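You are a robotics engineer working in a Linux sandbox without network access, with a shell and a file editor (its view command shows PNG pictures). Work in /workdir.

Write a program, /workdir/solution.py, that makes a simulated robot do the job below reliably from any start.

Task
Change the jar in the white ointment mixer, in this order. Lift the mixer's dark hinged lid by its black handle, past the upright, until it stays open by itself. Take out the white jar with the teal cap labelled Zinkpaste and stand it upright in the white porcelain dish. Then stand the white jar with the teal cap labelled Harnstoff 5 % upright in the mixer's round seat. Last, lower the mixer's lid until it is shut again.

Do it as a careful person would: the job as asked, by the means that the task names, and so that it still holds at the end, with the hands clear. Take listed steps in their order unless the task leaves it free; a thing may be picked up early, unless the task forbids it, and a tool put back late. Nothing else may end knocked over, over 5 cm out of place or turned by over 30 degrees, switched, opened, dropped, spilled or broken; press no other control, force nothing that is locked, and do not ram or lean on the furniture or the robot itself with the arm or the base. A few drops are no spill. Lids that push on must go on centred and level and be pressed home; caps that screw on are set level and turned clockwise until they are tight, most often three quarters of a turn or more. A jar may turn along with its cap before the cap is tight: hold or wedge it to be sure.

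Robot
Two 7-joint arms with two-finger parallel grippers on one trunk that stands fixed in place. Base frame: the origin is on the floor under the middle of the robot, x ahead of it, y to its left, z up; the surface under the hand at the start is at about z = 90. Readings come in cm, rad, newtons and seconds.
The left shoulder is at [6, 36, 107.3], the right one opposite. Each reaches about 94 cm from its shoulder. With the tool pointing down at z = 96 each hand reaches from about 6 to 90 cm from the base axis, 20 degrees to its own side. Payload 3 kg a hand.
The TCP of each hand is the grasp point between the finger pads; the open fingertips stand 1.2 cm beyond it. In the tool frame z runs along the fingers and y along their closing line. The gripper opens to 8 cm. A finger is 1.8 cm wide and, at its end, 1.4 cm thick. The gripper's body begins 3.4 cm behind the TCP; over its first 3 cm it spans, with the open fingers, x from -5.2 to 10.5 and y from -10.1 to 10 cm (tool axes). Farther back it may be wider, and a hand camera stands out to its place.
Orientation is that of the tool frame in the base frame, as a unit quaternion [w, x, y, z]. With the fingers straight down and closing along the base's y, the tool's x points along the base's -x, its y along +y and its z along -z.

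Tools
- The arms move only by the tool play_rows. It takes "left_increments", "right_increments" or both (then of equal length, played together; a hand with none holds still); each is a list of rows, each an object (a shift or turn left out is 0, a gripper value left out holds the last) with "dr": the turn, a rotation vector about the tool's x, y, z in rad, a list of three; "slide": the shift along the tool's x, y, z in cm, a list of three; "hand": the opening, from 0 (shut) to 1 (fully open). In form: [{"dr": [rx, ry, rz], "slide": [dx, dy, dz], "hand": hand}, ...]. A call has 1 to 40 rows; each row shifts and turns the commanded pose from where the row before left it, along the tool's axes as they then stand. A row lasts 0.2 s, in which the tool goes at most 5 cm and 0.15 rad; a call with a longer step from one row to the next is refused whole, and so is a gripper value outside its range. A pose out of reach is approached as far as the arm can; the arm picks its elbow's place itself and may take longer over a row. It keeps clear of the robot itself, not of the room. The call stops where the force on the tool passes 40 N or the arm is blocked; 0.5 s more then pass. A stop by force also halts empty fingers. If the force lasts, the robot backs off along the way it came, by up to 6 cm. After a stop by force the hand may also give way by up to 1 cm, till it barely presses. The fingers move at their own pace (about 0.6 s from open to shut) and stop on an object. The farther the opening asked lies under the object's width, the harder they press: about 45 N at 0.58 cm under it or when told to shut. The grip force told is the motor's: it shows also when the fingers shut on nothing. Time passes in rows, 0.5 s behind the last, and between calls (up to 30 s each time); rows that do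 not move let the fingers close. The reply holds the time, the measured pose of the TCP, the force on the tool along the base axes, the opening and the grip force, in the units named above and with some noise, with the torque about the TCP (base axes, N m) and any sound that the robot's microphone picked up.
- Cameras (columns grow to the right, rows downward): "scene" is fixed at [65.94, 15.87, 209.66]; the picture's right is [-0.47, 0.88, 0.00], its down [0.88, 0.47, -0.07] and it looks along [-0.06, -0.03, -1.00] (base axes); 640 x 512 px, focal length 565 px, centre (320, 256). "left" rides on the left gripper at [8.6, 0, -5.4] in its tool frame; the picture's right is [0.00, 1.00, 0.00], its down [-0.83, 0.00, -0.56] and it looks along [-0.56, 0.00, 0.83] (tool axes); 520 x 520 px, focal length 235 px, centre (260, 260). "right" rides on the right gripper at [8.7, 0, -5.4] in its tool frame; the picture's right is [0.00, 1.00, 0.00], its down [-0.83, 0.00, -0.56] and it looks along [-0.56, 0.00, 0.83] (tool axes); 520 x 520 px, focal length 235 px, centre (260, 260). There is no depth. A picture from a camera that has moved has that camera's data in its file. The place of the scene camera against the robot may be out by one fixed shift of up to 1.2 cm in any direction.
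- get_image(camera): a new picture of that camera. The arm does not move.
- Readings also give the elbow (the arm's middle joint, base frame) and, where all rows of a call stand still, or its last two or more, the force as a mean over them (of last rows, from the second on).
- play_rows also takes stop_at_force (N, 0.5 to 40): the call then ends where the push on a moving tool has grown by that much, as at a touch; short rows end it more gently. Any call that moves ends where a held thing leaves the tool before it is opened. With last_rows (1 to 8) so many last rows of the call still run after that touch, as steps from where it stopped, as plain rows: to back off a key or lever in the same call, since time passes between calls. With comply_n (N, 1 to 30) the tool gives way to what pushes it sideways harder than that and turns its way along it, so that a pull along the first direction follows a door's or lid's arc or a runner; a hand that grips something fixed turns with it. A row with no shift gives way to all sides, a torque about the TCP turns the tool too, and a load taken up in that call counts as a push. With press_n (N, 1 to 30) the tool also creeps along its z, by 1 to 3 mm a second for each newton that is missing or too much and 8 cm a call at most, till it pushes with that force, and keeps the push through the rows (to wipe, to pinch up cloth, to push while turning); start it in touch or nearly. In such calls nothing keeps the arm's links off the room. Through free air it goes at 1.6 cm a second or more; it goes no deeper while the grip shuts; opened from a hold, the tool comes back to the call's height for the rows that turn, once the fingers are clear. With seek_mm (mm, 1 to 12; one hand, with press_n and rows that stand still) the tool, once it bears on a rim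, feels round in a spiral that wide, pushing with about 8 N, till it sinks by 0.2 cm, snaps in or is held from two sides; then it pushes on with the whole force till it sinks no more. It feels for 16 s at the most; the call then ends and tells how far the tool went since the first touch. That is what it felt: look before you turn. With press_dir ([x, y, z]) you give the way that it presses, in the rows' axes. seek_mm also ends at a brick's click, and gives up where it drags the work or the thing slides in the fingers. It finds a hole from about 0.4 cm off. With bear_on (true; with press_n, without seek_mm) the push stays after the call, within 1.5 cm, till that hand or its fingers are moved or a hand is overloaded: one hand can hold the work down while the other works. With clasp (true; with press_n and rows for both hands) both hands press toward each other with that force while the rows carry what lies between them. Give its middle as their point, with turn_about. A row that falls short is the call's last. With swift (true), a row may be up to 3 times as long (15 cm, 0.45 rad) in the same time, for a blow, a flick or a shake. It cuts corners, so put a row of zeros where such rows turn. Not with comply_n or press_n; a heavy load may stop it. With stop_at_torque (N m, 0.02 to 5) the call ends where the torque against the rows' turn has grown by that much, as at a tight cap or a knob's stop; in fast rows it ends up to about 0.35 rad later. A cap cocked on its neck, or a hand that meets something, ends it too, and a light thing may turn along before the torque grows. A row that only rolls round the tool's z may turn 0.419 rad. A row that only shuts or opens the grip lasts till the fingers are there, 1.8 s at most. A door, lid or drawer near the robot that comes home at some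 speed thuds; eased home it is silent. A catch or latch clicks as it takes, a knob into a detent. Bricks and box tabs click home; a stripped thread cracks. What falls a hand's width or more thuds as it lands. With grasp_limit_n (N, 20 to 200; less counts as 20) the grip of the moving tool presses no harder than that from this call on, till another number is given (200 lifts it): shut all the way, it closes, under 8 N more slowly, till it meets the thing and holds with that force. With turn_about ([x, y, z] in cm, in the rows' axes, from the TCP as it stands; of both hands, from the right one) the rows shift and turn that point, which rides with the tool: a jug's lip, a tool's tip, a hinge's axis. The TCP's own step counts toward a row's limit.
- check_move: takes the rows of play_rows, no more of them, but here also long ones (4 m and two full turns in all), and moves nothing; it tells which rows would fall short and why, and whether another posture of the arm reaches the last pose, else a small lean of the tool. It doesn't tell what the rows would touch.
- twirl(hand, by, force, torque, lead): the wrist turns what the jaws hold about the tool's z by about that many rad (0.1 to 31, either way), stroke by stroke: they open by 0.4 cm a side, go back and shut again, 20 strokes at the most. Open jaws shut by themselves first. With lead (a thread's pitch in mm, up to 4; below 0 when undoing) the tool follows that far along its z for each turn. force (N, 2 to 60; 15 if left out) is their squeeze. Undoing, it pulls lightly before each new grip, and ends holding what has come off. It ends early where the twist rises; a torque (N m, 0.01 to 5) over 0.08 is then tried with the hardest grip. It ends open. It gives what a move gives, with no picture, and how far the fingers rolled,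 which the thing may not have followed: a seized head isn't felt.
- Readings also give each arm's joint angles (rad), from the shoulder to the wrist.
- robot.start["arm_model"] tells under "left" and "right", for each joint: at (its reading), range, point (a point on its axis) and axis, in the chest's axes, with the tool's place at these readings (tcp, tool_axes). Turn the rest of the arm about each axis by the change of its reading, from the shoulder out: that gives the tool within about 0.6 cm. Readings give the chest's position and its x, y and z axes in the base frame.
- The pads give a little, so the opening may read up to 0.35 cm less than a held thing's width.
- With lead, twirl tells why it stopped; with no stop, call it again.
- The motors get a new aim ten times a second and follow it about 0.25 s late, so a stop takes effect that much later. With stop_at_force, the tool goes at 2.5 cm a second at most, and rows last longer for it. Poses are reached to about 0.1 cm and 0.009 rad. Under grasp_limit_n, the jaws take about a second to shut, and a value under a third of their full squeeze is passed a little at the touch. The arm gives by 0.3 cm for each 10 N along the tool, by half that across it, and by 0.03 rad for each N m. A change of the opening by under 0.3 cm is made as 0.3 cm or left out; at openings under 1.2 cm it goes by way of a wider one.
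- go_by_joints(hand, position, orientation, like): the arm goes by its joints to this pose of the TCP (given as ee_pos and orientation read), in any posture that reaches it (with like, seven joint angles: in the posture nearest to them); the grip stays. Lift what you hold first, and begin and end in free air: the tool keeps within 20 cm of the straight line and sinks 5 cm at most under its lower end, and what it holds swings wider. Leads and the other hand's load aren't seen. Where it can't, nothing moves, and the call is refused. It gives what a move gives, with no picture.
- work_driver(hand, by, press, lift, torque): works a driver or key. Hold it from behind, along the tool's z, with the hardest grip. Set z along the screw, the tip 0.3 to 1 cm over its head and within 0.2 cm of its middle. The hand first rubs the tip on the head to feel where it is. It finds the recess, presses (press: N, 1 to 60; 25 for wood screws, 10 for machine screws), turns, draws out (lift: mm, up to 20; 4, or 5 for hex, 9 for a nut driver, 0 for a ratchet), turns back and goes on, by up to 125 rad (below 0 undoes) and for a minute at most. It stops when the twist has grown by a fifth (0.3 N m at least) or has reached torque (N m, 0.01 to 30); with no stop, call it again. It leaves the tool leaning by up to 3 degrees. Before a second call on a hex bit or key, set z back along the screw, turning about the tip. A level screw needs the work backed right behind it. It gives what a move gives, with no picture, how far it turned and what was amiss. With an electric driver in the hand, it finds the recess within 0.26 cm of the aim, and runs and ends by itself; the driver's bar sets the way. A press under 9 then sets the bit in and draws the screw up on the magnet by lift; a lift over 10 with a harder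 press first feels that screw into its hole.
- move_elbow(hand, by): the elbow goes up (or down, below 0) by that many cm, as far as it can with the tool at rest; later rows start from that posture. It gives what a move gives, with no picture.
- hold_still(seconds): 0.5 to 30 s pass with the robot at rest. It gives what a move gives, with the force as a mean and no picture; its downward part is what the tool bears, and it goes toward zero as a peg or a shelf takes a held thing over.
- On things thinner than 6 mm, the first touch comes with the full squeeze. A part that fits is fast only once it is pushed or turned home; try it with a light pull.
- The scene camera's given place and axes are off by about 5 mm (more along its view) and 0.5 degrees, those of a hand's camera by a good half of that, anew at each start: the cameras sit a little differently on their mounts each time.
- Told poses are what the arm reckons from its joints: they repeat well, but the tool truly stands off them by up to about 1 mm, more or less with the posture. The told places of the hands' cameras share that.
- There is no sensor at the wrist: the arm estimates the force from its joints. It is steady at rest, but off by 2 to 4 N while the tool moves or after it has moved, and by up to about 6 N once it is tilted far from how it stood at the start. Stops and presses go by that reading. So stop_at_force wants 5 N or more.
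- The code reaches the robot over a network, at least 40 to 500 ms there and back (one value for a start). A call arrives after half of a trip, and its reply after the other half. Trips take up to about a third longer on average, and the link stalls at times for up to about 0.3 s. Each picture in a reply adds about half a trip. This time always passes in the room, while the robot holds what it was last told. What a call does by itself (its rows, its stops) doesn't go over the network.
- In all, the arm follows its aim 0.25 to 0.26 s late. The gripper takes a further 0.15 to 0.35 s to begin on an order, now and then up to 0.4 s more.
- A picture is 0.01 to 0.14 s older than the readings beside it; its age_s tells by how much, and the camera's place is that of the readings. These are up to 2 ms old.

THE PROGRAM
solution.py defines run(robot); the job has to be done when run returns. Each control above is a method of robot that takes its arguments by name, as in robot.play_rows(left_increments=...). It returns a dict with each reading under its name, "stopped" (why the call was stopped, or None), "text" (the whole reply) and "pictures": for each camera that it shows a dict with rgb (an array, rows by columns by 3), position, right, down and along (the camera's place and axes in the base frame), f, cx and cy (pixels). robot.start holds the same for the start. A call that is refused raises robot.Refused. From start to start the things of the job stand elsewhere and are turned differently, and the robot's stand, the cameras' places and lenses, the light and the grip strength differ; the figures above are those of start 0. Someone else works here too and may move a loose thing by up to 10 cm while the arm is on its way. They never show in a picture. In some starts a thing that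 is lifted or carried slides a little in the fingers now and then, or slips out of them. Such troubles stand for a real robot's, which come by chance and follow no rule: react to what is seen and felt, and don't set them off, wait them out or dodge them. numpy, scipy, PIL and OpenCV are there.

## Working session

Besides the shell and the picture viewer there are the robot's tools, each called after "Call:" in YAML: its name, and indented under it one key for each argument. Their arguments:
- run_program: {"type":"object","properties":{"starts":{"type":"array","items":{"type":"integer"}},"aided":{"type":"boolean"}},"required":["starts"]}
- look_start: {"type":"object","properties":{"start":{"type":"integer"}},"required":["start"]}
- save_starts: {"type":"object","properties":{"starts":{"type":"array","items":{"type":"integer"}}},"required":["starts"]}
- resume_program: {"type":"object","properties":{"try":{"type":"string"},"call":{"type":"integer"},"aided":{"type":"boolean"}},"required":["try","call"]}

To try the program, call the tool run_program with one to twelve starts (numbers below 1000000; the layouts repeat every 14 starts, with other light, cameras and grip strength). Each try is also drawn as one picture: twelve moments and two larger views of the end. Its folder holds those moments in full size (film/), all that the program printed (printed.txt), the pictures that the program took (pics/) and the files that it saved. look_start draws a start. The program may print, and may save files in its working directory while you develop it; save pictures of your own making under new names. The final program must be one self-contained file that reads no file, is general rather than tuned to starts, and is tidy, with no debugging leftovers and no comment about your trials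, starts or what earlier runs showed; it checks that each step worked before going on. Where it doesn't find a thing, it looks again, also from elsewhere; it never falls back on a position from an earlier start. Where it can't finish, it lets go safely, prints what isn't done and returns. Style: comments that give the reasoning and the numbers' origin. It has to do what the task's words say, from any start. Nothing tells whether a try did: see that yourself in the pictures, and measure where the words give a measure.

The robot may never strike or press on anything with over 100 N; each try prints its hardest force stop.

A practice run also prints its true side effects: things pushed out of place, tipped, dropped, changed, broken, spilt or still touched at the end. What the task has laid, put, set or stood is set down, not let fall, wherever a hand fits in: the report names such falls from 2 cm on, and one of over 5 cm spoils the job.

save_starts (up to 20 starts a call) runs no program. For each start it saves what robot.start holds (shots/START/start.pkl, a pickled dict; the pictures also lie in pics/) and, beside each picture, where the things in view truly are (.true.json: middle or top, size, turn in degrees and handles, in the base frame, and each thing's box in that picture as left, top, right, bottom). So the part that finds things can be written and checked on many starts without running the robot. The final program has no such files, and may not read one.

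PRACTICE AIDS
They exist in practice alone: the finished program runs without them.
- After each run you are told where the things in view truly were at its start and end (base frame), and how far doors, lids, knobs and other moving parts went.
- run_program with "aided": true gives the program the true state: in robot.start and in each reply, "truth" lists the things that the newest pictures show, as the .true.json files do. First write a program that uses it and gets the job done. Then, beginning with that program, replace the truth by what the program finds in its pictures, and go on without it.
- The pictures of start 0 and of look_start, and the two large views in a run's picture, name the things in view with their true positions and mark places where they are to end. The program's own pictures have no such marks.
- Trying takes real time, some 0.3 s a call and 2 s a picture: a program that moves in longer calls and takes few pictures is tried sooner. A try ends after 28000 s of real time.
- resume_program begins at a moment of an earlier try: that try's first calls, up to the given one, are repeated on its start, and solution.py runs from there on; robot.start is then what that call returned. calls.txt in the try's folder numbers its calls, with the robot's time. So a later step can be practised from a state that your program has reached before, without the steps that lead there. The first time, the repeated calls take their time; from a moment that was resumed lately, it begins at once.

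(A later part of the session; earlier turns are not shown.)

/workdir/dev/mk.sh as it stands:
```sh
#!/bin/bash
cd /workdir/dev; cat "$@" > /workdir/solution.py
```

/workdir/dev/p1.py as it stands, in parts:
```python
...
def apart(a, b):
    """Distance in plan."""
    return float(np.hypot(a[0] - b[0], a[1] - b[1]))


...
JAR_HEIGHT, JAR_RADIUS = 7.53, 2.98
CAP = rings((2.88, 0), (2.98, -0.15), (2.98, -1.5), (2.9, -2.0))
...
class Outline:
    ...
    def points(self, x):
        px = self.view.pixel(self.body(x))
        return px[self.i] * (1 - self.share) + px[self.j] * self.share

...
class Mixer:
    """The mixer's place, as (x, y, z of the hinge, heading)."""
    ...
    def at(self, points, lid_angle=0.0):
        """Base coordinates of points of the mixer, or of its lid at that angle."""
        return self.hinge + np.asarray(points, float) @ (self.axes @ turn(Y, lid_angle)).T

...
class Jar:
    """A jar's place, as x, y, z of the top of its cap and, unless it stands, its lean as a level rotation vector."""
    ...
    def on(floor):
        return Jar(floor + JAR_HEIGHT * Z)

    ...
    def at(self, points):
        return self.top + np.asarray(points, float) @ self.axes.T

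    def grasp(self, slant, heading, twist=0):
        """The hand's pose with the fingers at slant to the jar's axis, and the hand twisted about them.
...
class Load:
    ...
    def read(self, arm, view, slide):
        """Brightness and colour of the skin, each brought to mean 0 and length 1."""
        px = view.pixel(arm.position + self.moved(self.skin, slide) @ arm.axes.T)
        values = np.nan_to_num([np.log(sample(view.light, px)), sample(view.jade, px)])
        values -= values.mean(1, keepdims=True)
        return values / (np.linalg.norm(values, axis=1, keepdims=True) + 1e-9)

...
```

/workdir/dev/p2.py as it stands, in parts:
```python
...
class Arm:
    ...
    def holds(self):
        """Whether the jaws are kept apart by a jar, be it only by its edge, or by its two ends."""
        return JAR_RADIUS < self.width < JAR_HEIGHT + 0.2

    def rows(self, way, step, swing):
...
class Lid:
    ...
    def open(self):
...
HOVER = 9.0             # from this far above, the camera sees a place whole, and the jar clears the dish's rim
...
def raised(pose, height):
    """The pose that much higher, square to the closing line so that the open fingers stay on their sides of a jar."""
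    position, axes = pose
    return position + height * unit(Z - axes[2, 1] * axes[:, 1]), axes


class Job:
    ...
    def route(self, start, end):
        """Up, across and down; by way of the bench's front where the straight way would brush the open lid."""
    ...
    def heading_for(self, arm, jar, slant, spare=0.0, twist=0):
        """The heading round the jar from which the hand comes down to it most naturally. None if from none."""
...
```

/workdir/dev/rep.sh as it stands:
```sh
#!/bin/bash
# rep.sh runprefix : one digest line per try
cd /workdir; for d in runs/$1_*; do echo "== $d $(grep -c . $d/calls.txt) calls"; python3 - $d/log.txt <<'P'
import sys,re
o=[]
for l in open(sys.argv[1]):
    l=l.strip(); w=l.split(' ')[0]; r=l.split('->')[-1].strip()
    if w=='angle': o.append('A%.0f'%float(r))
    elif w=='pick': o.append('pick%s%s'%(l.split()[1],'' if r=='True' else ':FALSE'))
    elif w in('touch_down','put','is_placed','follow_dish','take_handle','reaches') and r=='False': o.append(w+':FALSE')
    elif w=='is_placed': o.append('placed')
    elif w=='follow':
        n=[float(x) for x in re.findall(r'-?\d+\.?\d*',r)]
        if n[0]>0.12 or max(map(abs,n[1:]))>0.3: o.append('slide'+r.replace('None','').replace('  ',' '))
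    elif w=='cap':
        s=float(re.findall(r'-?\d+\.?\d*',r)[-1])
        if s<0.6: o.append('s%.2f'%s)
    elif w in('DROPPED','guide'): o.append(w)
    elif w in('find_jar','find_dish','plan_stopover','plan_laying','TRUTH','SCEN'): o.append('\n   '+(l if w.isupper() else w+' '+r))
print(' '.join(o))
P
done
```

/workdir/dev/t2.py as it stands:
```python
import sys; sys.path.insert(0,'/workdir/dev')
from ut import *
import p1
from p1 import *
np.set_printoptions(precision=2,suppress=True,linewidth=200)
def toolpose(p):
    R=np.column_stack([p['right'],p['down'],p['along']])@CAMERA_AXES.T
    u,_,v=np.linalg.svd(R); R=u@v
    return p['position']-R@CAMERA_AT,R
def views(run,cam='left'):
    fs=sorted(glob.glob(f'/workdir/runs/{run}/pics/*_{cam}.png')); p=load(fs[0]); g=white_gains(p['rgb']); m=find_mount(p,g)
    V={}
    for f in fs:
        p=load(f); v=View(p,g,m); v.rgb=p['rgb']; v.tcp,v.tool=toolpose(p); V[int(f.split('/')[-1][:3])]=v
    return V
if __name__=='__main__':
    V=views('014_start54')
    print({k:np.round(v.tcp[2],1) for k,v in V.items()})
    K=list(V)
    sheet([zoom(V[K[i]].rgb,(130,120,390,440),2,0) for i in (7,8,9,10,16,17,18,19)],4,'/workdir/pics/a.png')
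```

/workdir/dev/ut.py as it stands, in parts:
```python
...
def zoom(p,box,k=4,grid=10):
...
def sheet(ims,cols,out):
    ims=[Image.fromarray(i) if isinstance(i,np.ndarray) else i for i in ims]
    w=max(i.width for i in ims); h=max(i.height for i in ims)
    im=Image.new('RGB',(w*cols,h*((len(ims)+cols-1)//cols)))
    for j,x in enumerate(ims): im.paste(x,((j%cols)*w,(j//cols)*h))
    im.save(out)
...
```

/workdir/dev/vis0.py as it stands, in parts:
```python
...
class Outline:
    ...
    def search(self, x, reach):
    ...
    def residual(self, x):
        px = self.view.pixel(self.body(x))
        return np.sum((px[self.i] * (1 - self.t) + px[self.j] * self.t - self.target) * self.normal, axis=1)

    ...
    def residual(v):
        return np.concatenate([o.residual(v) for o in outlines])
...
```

Call:
run_program:
  starts: [94,26,7]

```text
start 94: the program ran to its end; ended at 197 s after 119 calls; force stops 0; side effects: none; picture: runs/036_start94/film.png
truly, at the start (base frame, cm): ointment mixer lid middle [77.3, 30.0, 109.6], turned to -0.0 degrees (shut 0.0, open 100.0); catch dish top [65.5, -5.6, 90.7], turned -91.0 degrees; mixing jar middle [53.0, 11.0, 93.6], turned -90.0 degrees; lid middle [53.0, 11.0, 96.8], turned -90.0 degrees
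truly, at the end (base frame, cm): ointment mixer lid middle [94.5, 30.0, 115.8], turned to 100.0 degrees (shut 0.0, open 100.0); mixing jar middle [65.3, -5.5, 94.3], turned -127.0 degrees; catch dish top [65.5, -5.6, 90.7], turned -91.0 degrees; mixing jar middle [59.4, 53.9, 93.0], turned -36.0 degrees; mixer cup seat top [76.5, 30.0, 101.7], turned -90.0 degrees; ointment mixer power switch middle [62.9, 18.5, 100.3], turned to -12.0 degrees (shut -12.0, open 12.0); ointment mixer time dial middle [59.0, 24.0, 96.0], turned to 0.0 degrees (shut 0.0, open 180.0); ointment mixer stop key middle [63.0, 23.5, 100.1], slid to -0.0 (shut 0.0, open 0.2); ointment mixer start key middle [63.0, 28.0, 100.1], slid to -0.0 (shut 0.0, open 0.2); lid middle [65.3, -5.5, 97.5], turned -127.0 degrees; porcelain dish middle [65.5, -5.6, 92.1], turned -91.0 degrees; ointment mixer middle [75.0, 30.0, 97.5], turned -90.0 degrees; mixer cup middle [76.5, 30.0, 101.4], turned to 0.0 degrees (shut 0.0, open 360.0); hotplate stirrer heat dial middle [64.5, -18.3, 98.0], turned to 0.0 degrees (shut 0.0, open 240.0); making bench first unit first drawer middle [71.0, 33.0, 72.4], slid to 0.0 (shut 0.0, open 43.0); hotplate stirrer speed dial middle [64.5, -27.7, 98.0], turned to 0.0 degrees (shut 0.0, open 240.0)
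truly, parts that move: ointment mixer lid turns from 0 (shut) to 100 (open) degrees: -0 at the start, -0 to 100 on the way, 100 at the end; ointment mixer stop key slides from 0 (shut) to 2 (open) mm: -0 at the start, -0 to -0 on the way, -0 at the end; ointment mixer start key slides from 0 (shut) to 2 (open) mm: -0 at the start, -0 to -0 on the way, -0 at the end; ointment mixer power switch turns from -12 (shut) to 12 (open) degrees: -12 at the start, -12 to -12 on the way, -12 at the end; ointment mixer time dial turns from 0 (shut) to 180 (open) degrees: 0 at the start, 0 to 0 on the way, 0 at the end; making bench first unit first drawer slides from 0 (shut) to 430 (open) mm: 0 at the start, 0 to 0 on the way, 0 at the end; mixer cup turns from 0 (shut) to 360 (open) degrees: 0 at the start, 0 to 0 on the way, 0 at the end; hotplate stirrer heat dial turns from 0 (shut) to 240 (open) degrees: 0 at the start, 0 to 0 on the way, 0 at the end
t68 [ 76.51  29.98 114.04] stopped in row 3 (left hand): the held thing left the tool; the commanded pose is now the measured o
The jar slipped from the fingers.
Stopped: the jar cannot be set down. Not done: stand the Harnstoff jar in the seat; shut the lid.

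start 26: the program ran to its end; ended at 176 s after 94 calls; force stops 0; side effects: none; picture: runs/036_start26/film.png
truly, at the start (base frame, cm): ointment mixer lid middle [72.3, 25.0, 109.6], turned to -0.0 degrees (shut 0.0, open 100.0); catch dish top [81.8, -9.9, 90.7], turned 76.0 degrees; mixing jar middle [48.0, 6.0, 93.6], turned -90.0 degrees
truly, at the end (base frame, cm): ointment mixer lid middle [89.5, 25.0, 115.8], turned to 100.0 degrees (shut 0.0, open 100.0); mixing jar middle [81.7, -9.8, 94.3], turned -108.0 degrees; catch dish top [81.8, -9.9, 90.7], turned 76.0 degrees; mixing jar middle [53.7, 0.0, 93.0], turned 94.0 degrees; mixer cup seat top [71.5, 25.0, 101.7], turned -90.0 degrees; lid middle [50.5, -0.2, 93.0], turned 94.0 degrees; ointment mixer power switch middle [57.9, 13.5, 100.3], turned to -12.0 degrees (shut -12.0, open 12.0); ointment mixer time dial middle [54.0, 19.0, 96.0], turned to 0.0 degrees (shut 0.0, open 180.0); ointment mixer stop key middle [58.0, 18.5, 100.1], slid to -0.0 (shut 0.0, open 0.2); ointment mixer start key middle [58.0, 23.0, 100.1], slid to -0.0 (shut 0.0, open 0.2); ointment mixer middle [70.0, 25.0, 97.5], turned -90.0 degrees; mixer cup middle [71.5, 25.0, 101.4], turned to 0.0 degrees (shut 0.0, open 360.0); hotplate stirrer heat dial middle [59.5, -23.3, 98.0], turned to 0.0 degrees (shut 0.0, open 240.0); lid middle [81.7, -9.8, 97.5], turned -108.0 degrees; porcelain dish middle [81.8, -9.9, 92.1], turned 76.0 degrees; making bench first unit first drawer middle [66.0, 28.0, 72.4], slid to 0.0 (shut 0.0, open 43.0)
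truly, parts that move: ointment mixer lid turns from 0 (shut) to 100 (open) degrees: -0 at the start, -0 to 100 on the way, 100 at the end; ointment mixer stop key slides from 0 (shut) to 2 (open) mm: -0 at the start, -0 to -0 on the way, -0 at the end; ointment mixer start key slides from 0 (shut) to 2 (open) mm: -0 at the start, -0 to -0 on the way, -0 at the end; ointment mixer power switch turns from -12 (shut) to 12 (open) degrees: -12 at the start, -12 to -12 on the way, -12 at the end; ointment mixer time dial turns from 0 (shut) to 180 (open) degrees: 0 at the start, 0 to 0 on the way, 0 at the end; making bench first unit first drawer slides from 0 (shut) to 430 (open) mm: 0 at the start, 0 to 0 on the way, 0 at the end; mixer cup turns from 0 (shut) to 360 (open) degrees: -0 at the start, -0 to -0 on the way, 0 at the end; hotplate stirrer heat dial turns from 0 (shut) to 240 (open) degrees: 0 at the start, 0 to 0 on the way, 0 at the end
Stopped: the jar cannot be set down. Not done: stand the Harnstoff jar in the seat; shut the lid.

start 7: the program ran to its end; ended at 174 s after 94 calls; force stops 0; side effects: none; picture: runs/036_start7/film.png
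truly, at the start (base frame, cm): ointment mixer lid middle [72.3, 25.0, 109.6], turned to -0.0 degrees (shut 0.0, open 100.0); catch dish top [61.2, -0.5, 90.7], turned -66.0 degrees; mixing jar middle [48.0, 6.0, 93.6], turned -90.0 degrees
truly, at the end (base frame, cm): ointment mixer lid middle [89.5, 25.0, 115.8], turned to 100.0 degrees (shut 0.0, open 100.0); mixing jar middle [61.2, -0.5, 94.3], turned -70.0 degrees; catch dish top [61.2, -0.5, 90.7], turned -66.0 degrees; mixing jar middle [53.5, 49.0, 93.0], turned 101.0 degrees; mixer cup seat top [71.5, 25.0, 101.7], turned -90.0 degrees; ointment mixer power switch middle [57.9, 13.5, 100.3], turned to -12.0 degrees (shut -12.0, open 12.0); ointment mixer time dial middle [54.0, 19.0, 96.0], turned to 0.0 degrees (shut 0.0, open 180.0); lid middle [61.2, -0.5, 97.5], turned -70.0 degrees; ointment mixer stop key middle [58.0, 18.5, 100.1], slid to -0.0 (shut 0.0, open 0.2); porcelain dish middle [61.2, -0.5, 92.1], turned -66.0 degrees; ointment mixer start key middle [58.0, 23.0, 100.1], slid to -0.0 (shut 0.0, open 0.2); ointment mixer middle [70.0, 25.0, 97.5], turned -90.0 degrees; mixer cup middle [71.5, 25.0, 101.4], turned to 0.0 degrees (shut 0.0, open 360.0); hotplate stirrer heat dial middle [59.5, -23.3, 98.0], turned to 0.0 degrees (shut 0.0, open 240.0); making bench first unit first drawer middle [66.0, 28.0, 72.4], slid to 0.0 (shut 0.0, open 43.0); hotplate stirrer speed dial middle [59.5, -32.7, 98.0], turned to 0.0 degrees (shut 0.0, open 240.0)
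truly, parts that move: ointment mixer lid turns from 0 (shut) to 100 (open) degrees: -0 at the start, -0 to 100 on the way, 100 at the end; ointment mixer stop key slides from 0 (shut) to 2 (open) mm: -0 at the start, -0 to -0 on the way, -0 at the end; ointment mixer start key slides from 0 (shut) to 2 (open) mm: -0 at the start, -0 to -0 on the way, -0 at the end; ointment mixer power switch turns from -12 (shut) to 12 (open) degrees: -12 at the start, -12 to -12 on the way, -12 at the end; ointment mixer time dial turns from 0 (shut) to 180 (open) degrees: 0 at the start, 0 to 0 on the way, 0 at the end; making bench first unit first drawer slides from 0 (shut) to 430 (open) mm: 0 at the start, 0 to 0 on the way, 0 at the end; mixer cup turns from 0 (shut) to 360 (open) degrees: -0 at the start, -0 to -0 on the way, 0 at the end; hotplate stirrer heat dial turns from 0 (shut) to 240 (open) degrees: 0 at the start, 0 to 0 on the way, 0 at the end
Stopped: the jar cannot be set down. Not done: stand the Harnstoff jar in the seat; shut the lid.
```

```bash
cd /workdir/dev; ./rep.sh 036 | cut -c1-220
```

```text
== runs/036_start26 94 calls
A-0 A100 pick(30) placed pick(10) 
   SCEN bench 186.98151711815015 [52.85 -0.07 89.89] touch_down:FALSE touch_down:FALSE touch_down:FALSE touch_down:FALSE put:FALSE
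== runs/036_start7 94 calls
A0 A100 pick(10) slide -1.00 [-0.36 0.14 0.26] slide -1.00 [ 0.23 0.37 -0.33] placed pick(10) 
   SCEN bench 191.83623423190832 [54.   49.04 89.96] touch_down:FALSE touch_down:FALSE touch_down:FALSE touch_down:FALSE put:FALSE
== runs/036_start94 119 calls
A-0 A84 guide A100 pick(10) DROPPED 
   find_jar None [ 76.52  30.11 109.31   0.     0.  ] pick(10) placed pick(10) 
   SCEN bench 52.27237228678092 [59.05 54.03 90.  ] touch_down:FALSE touch_down:FALSE touch_down:FALSE touch_down:FALSE put:FALSE
```

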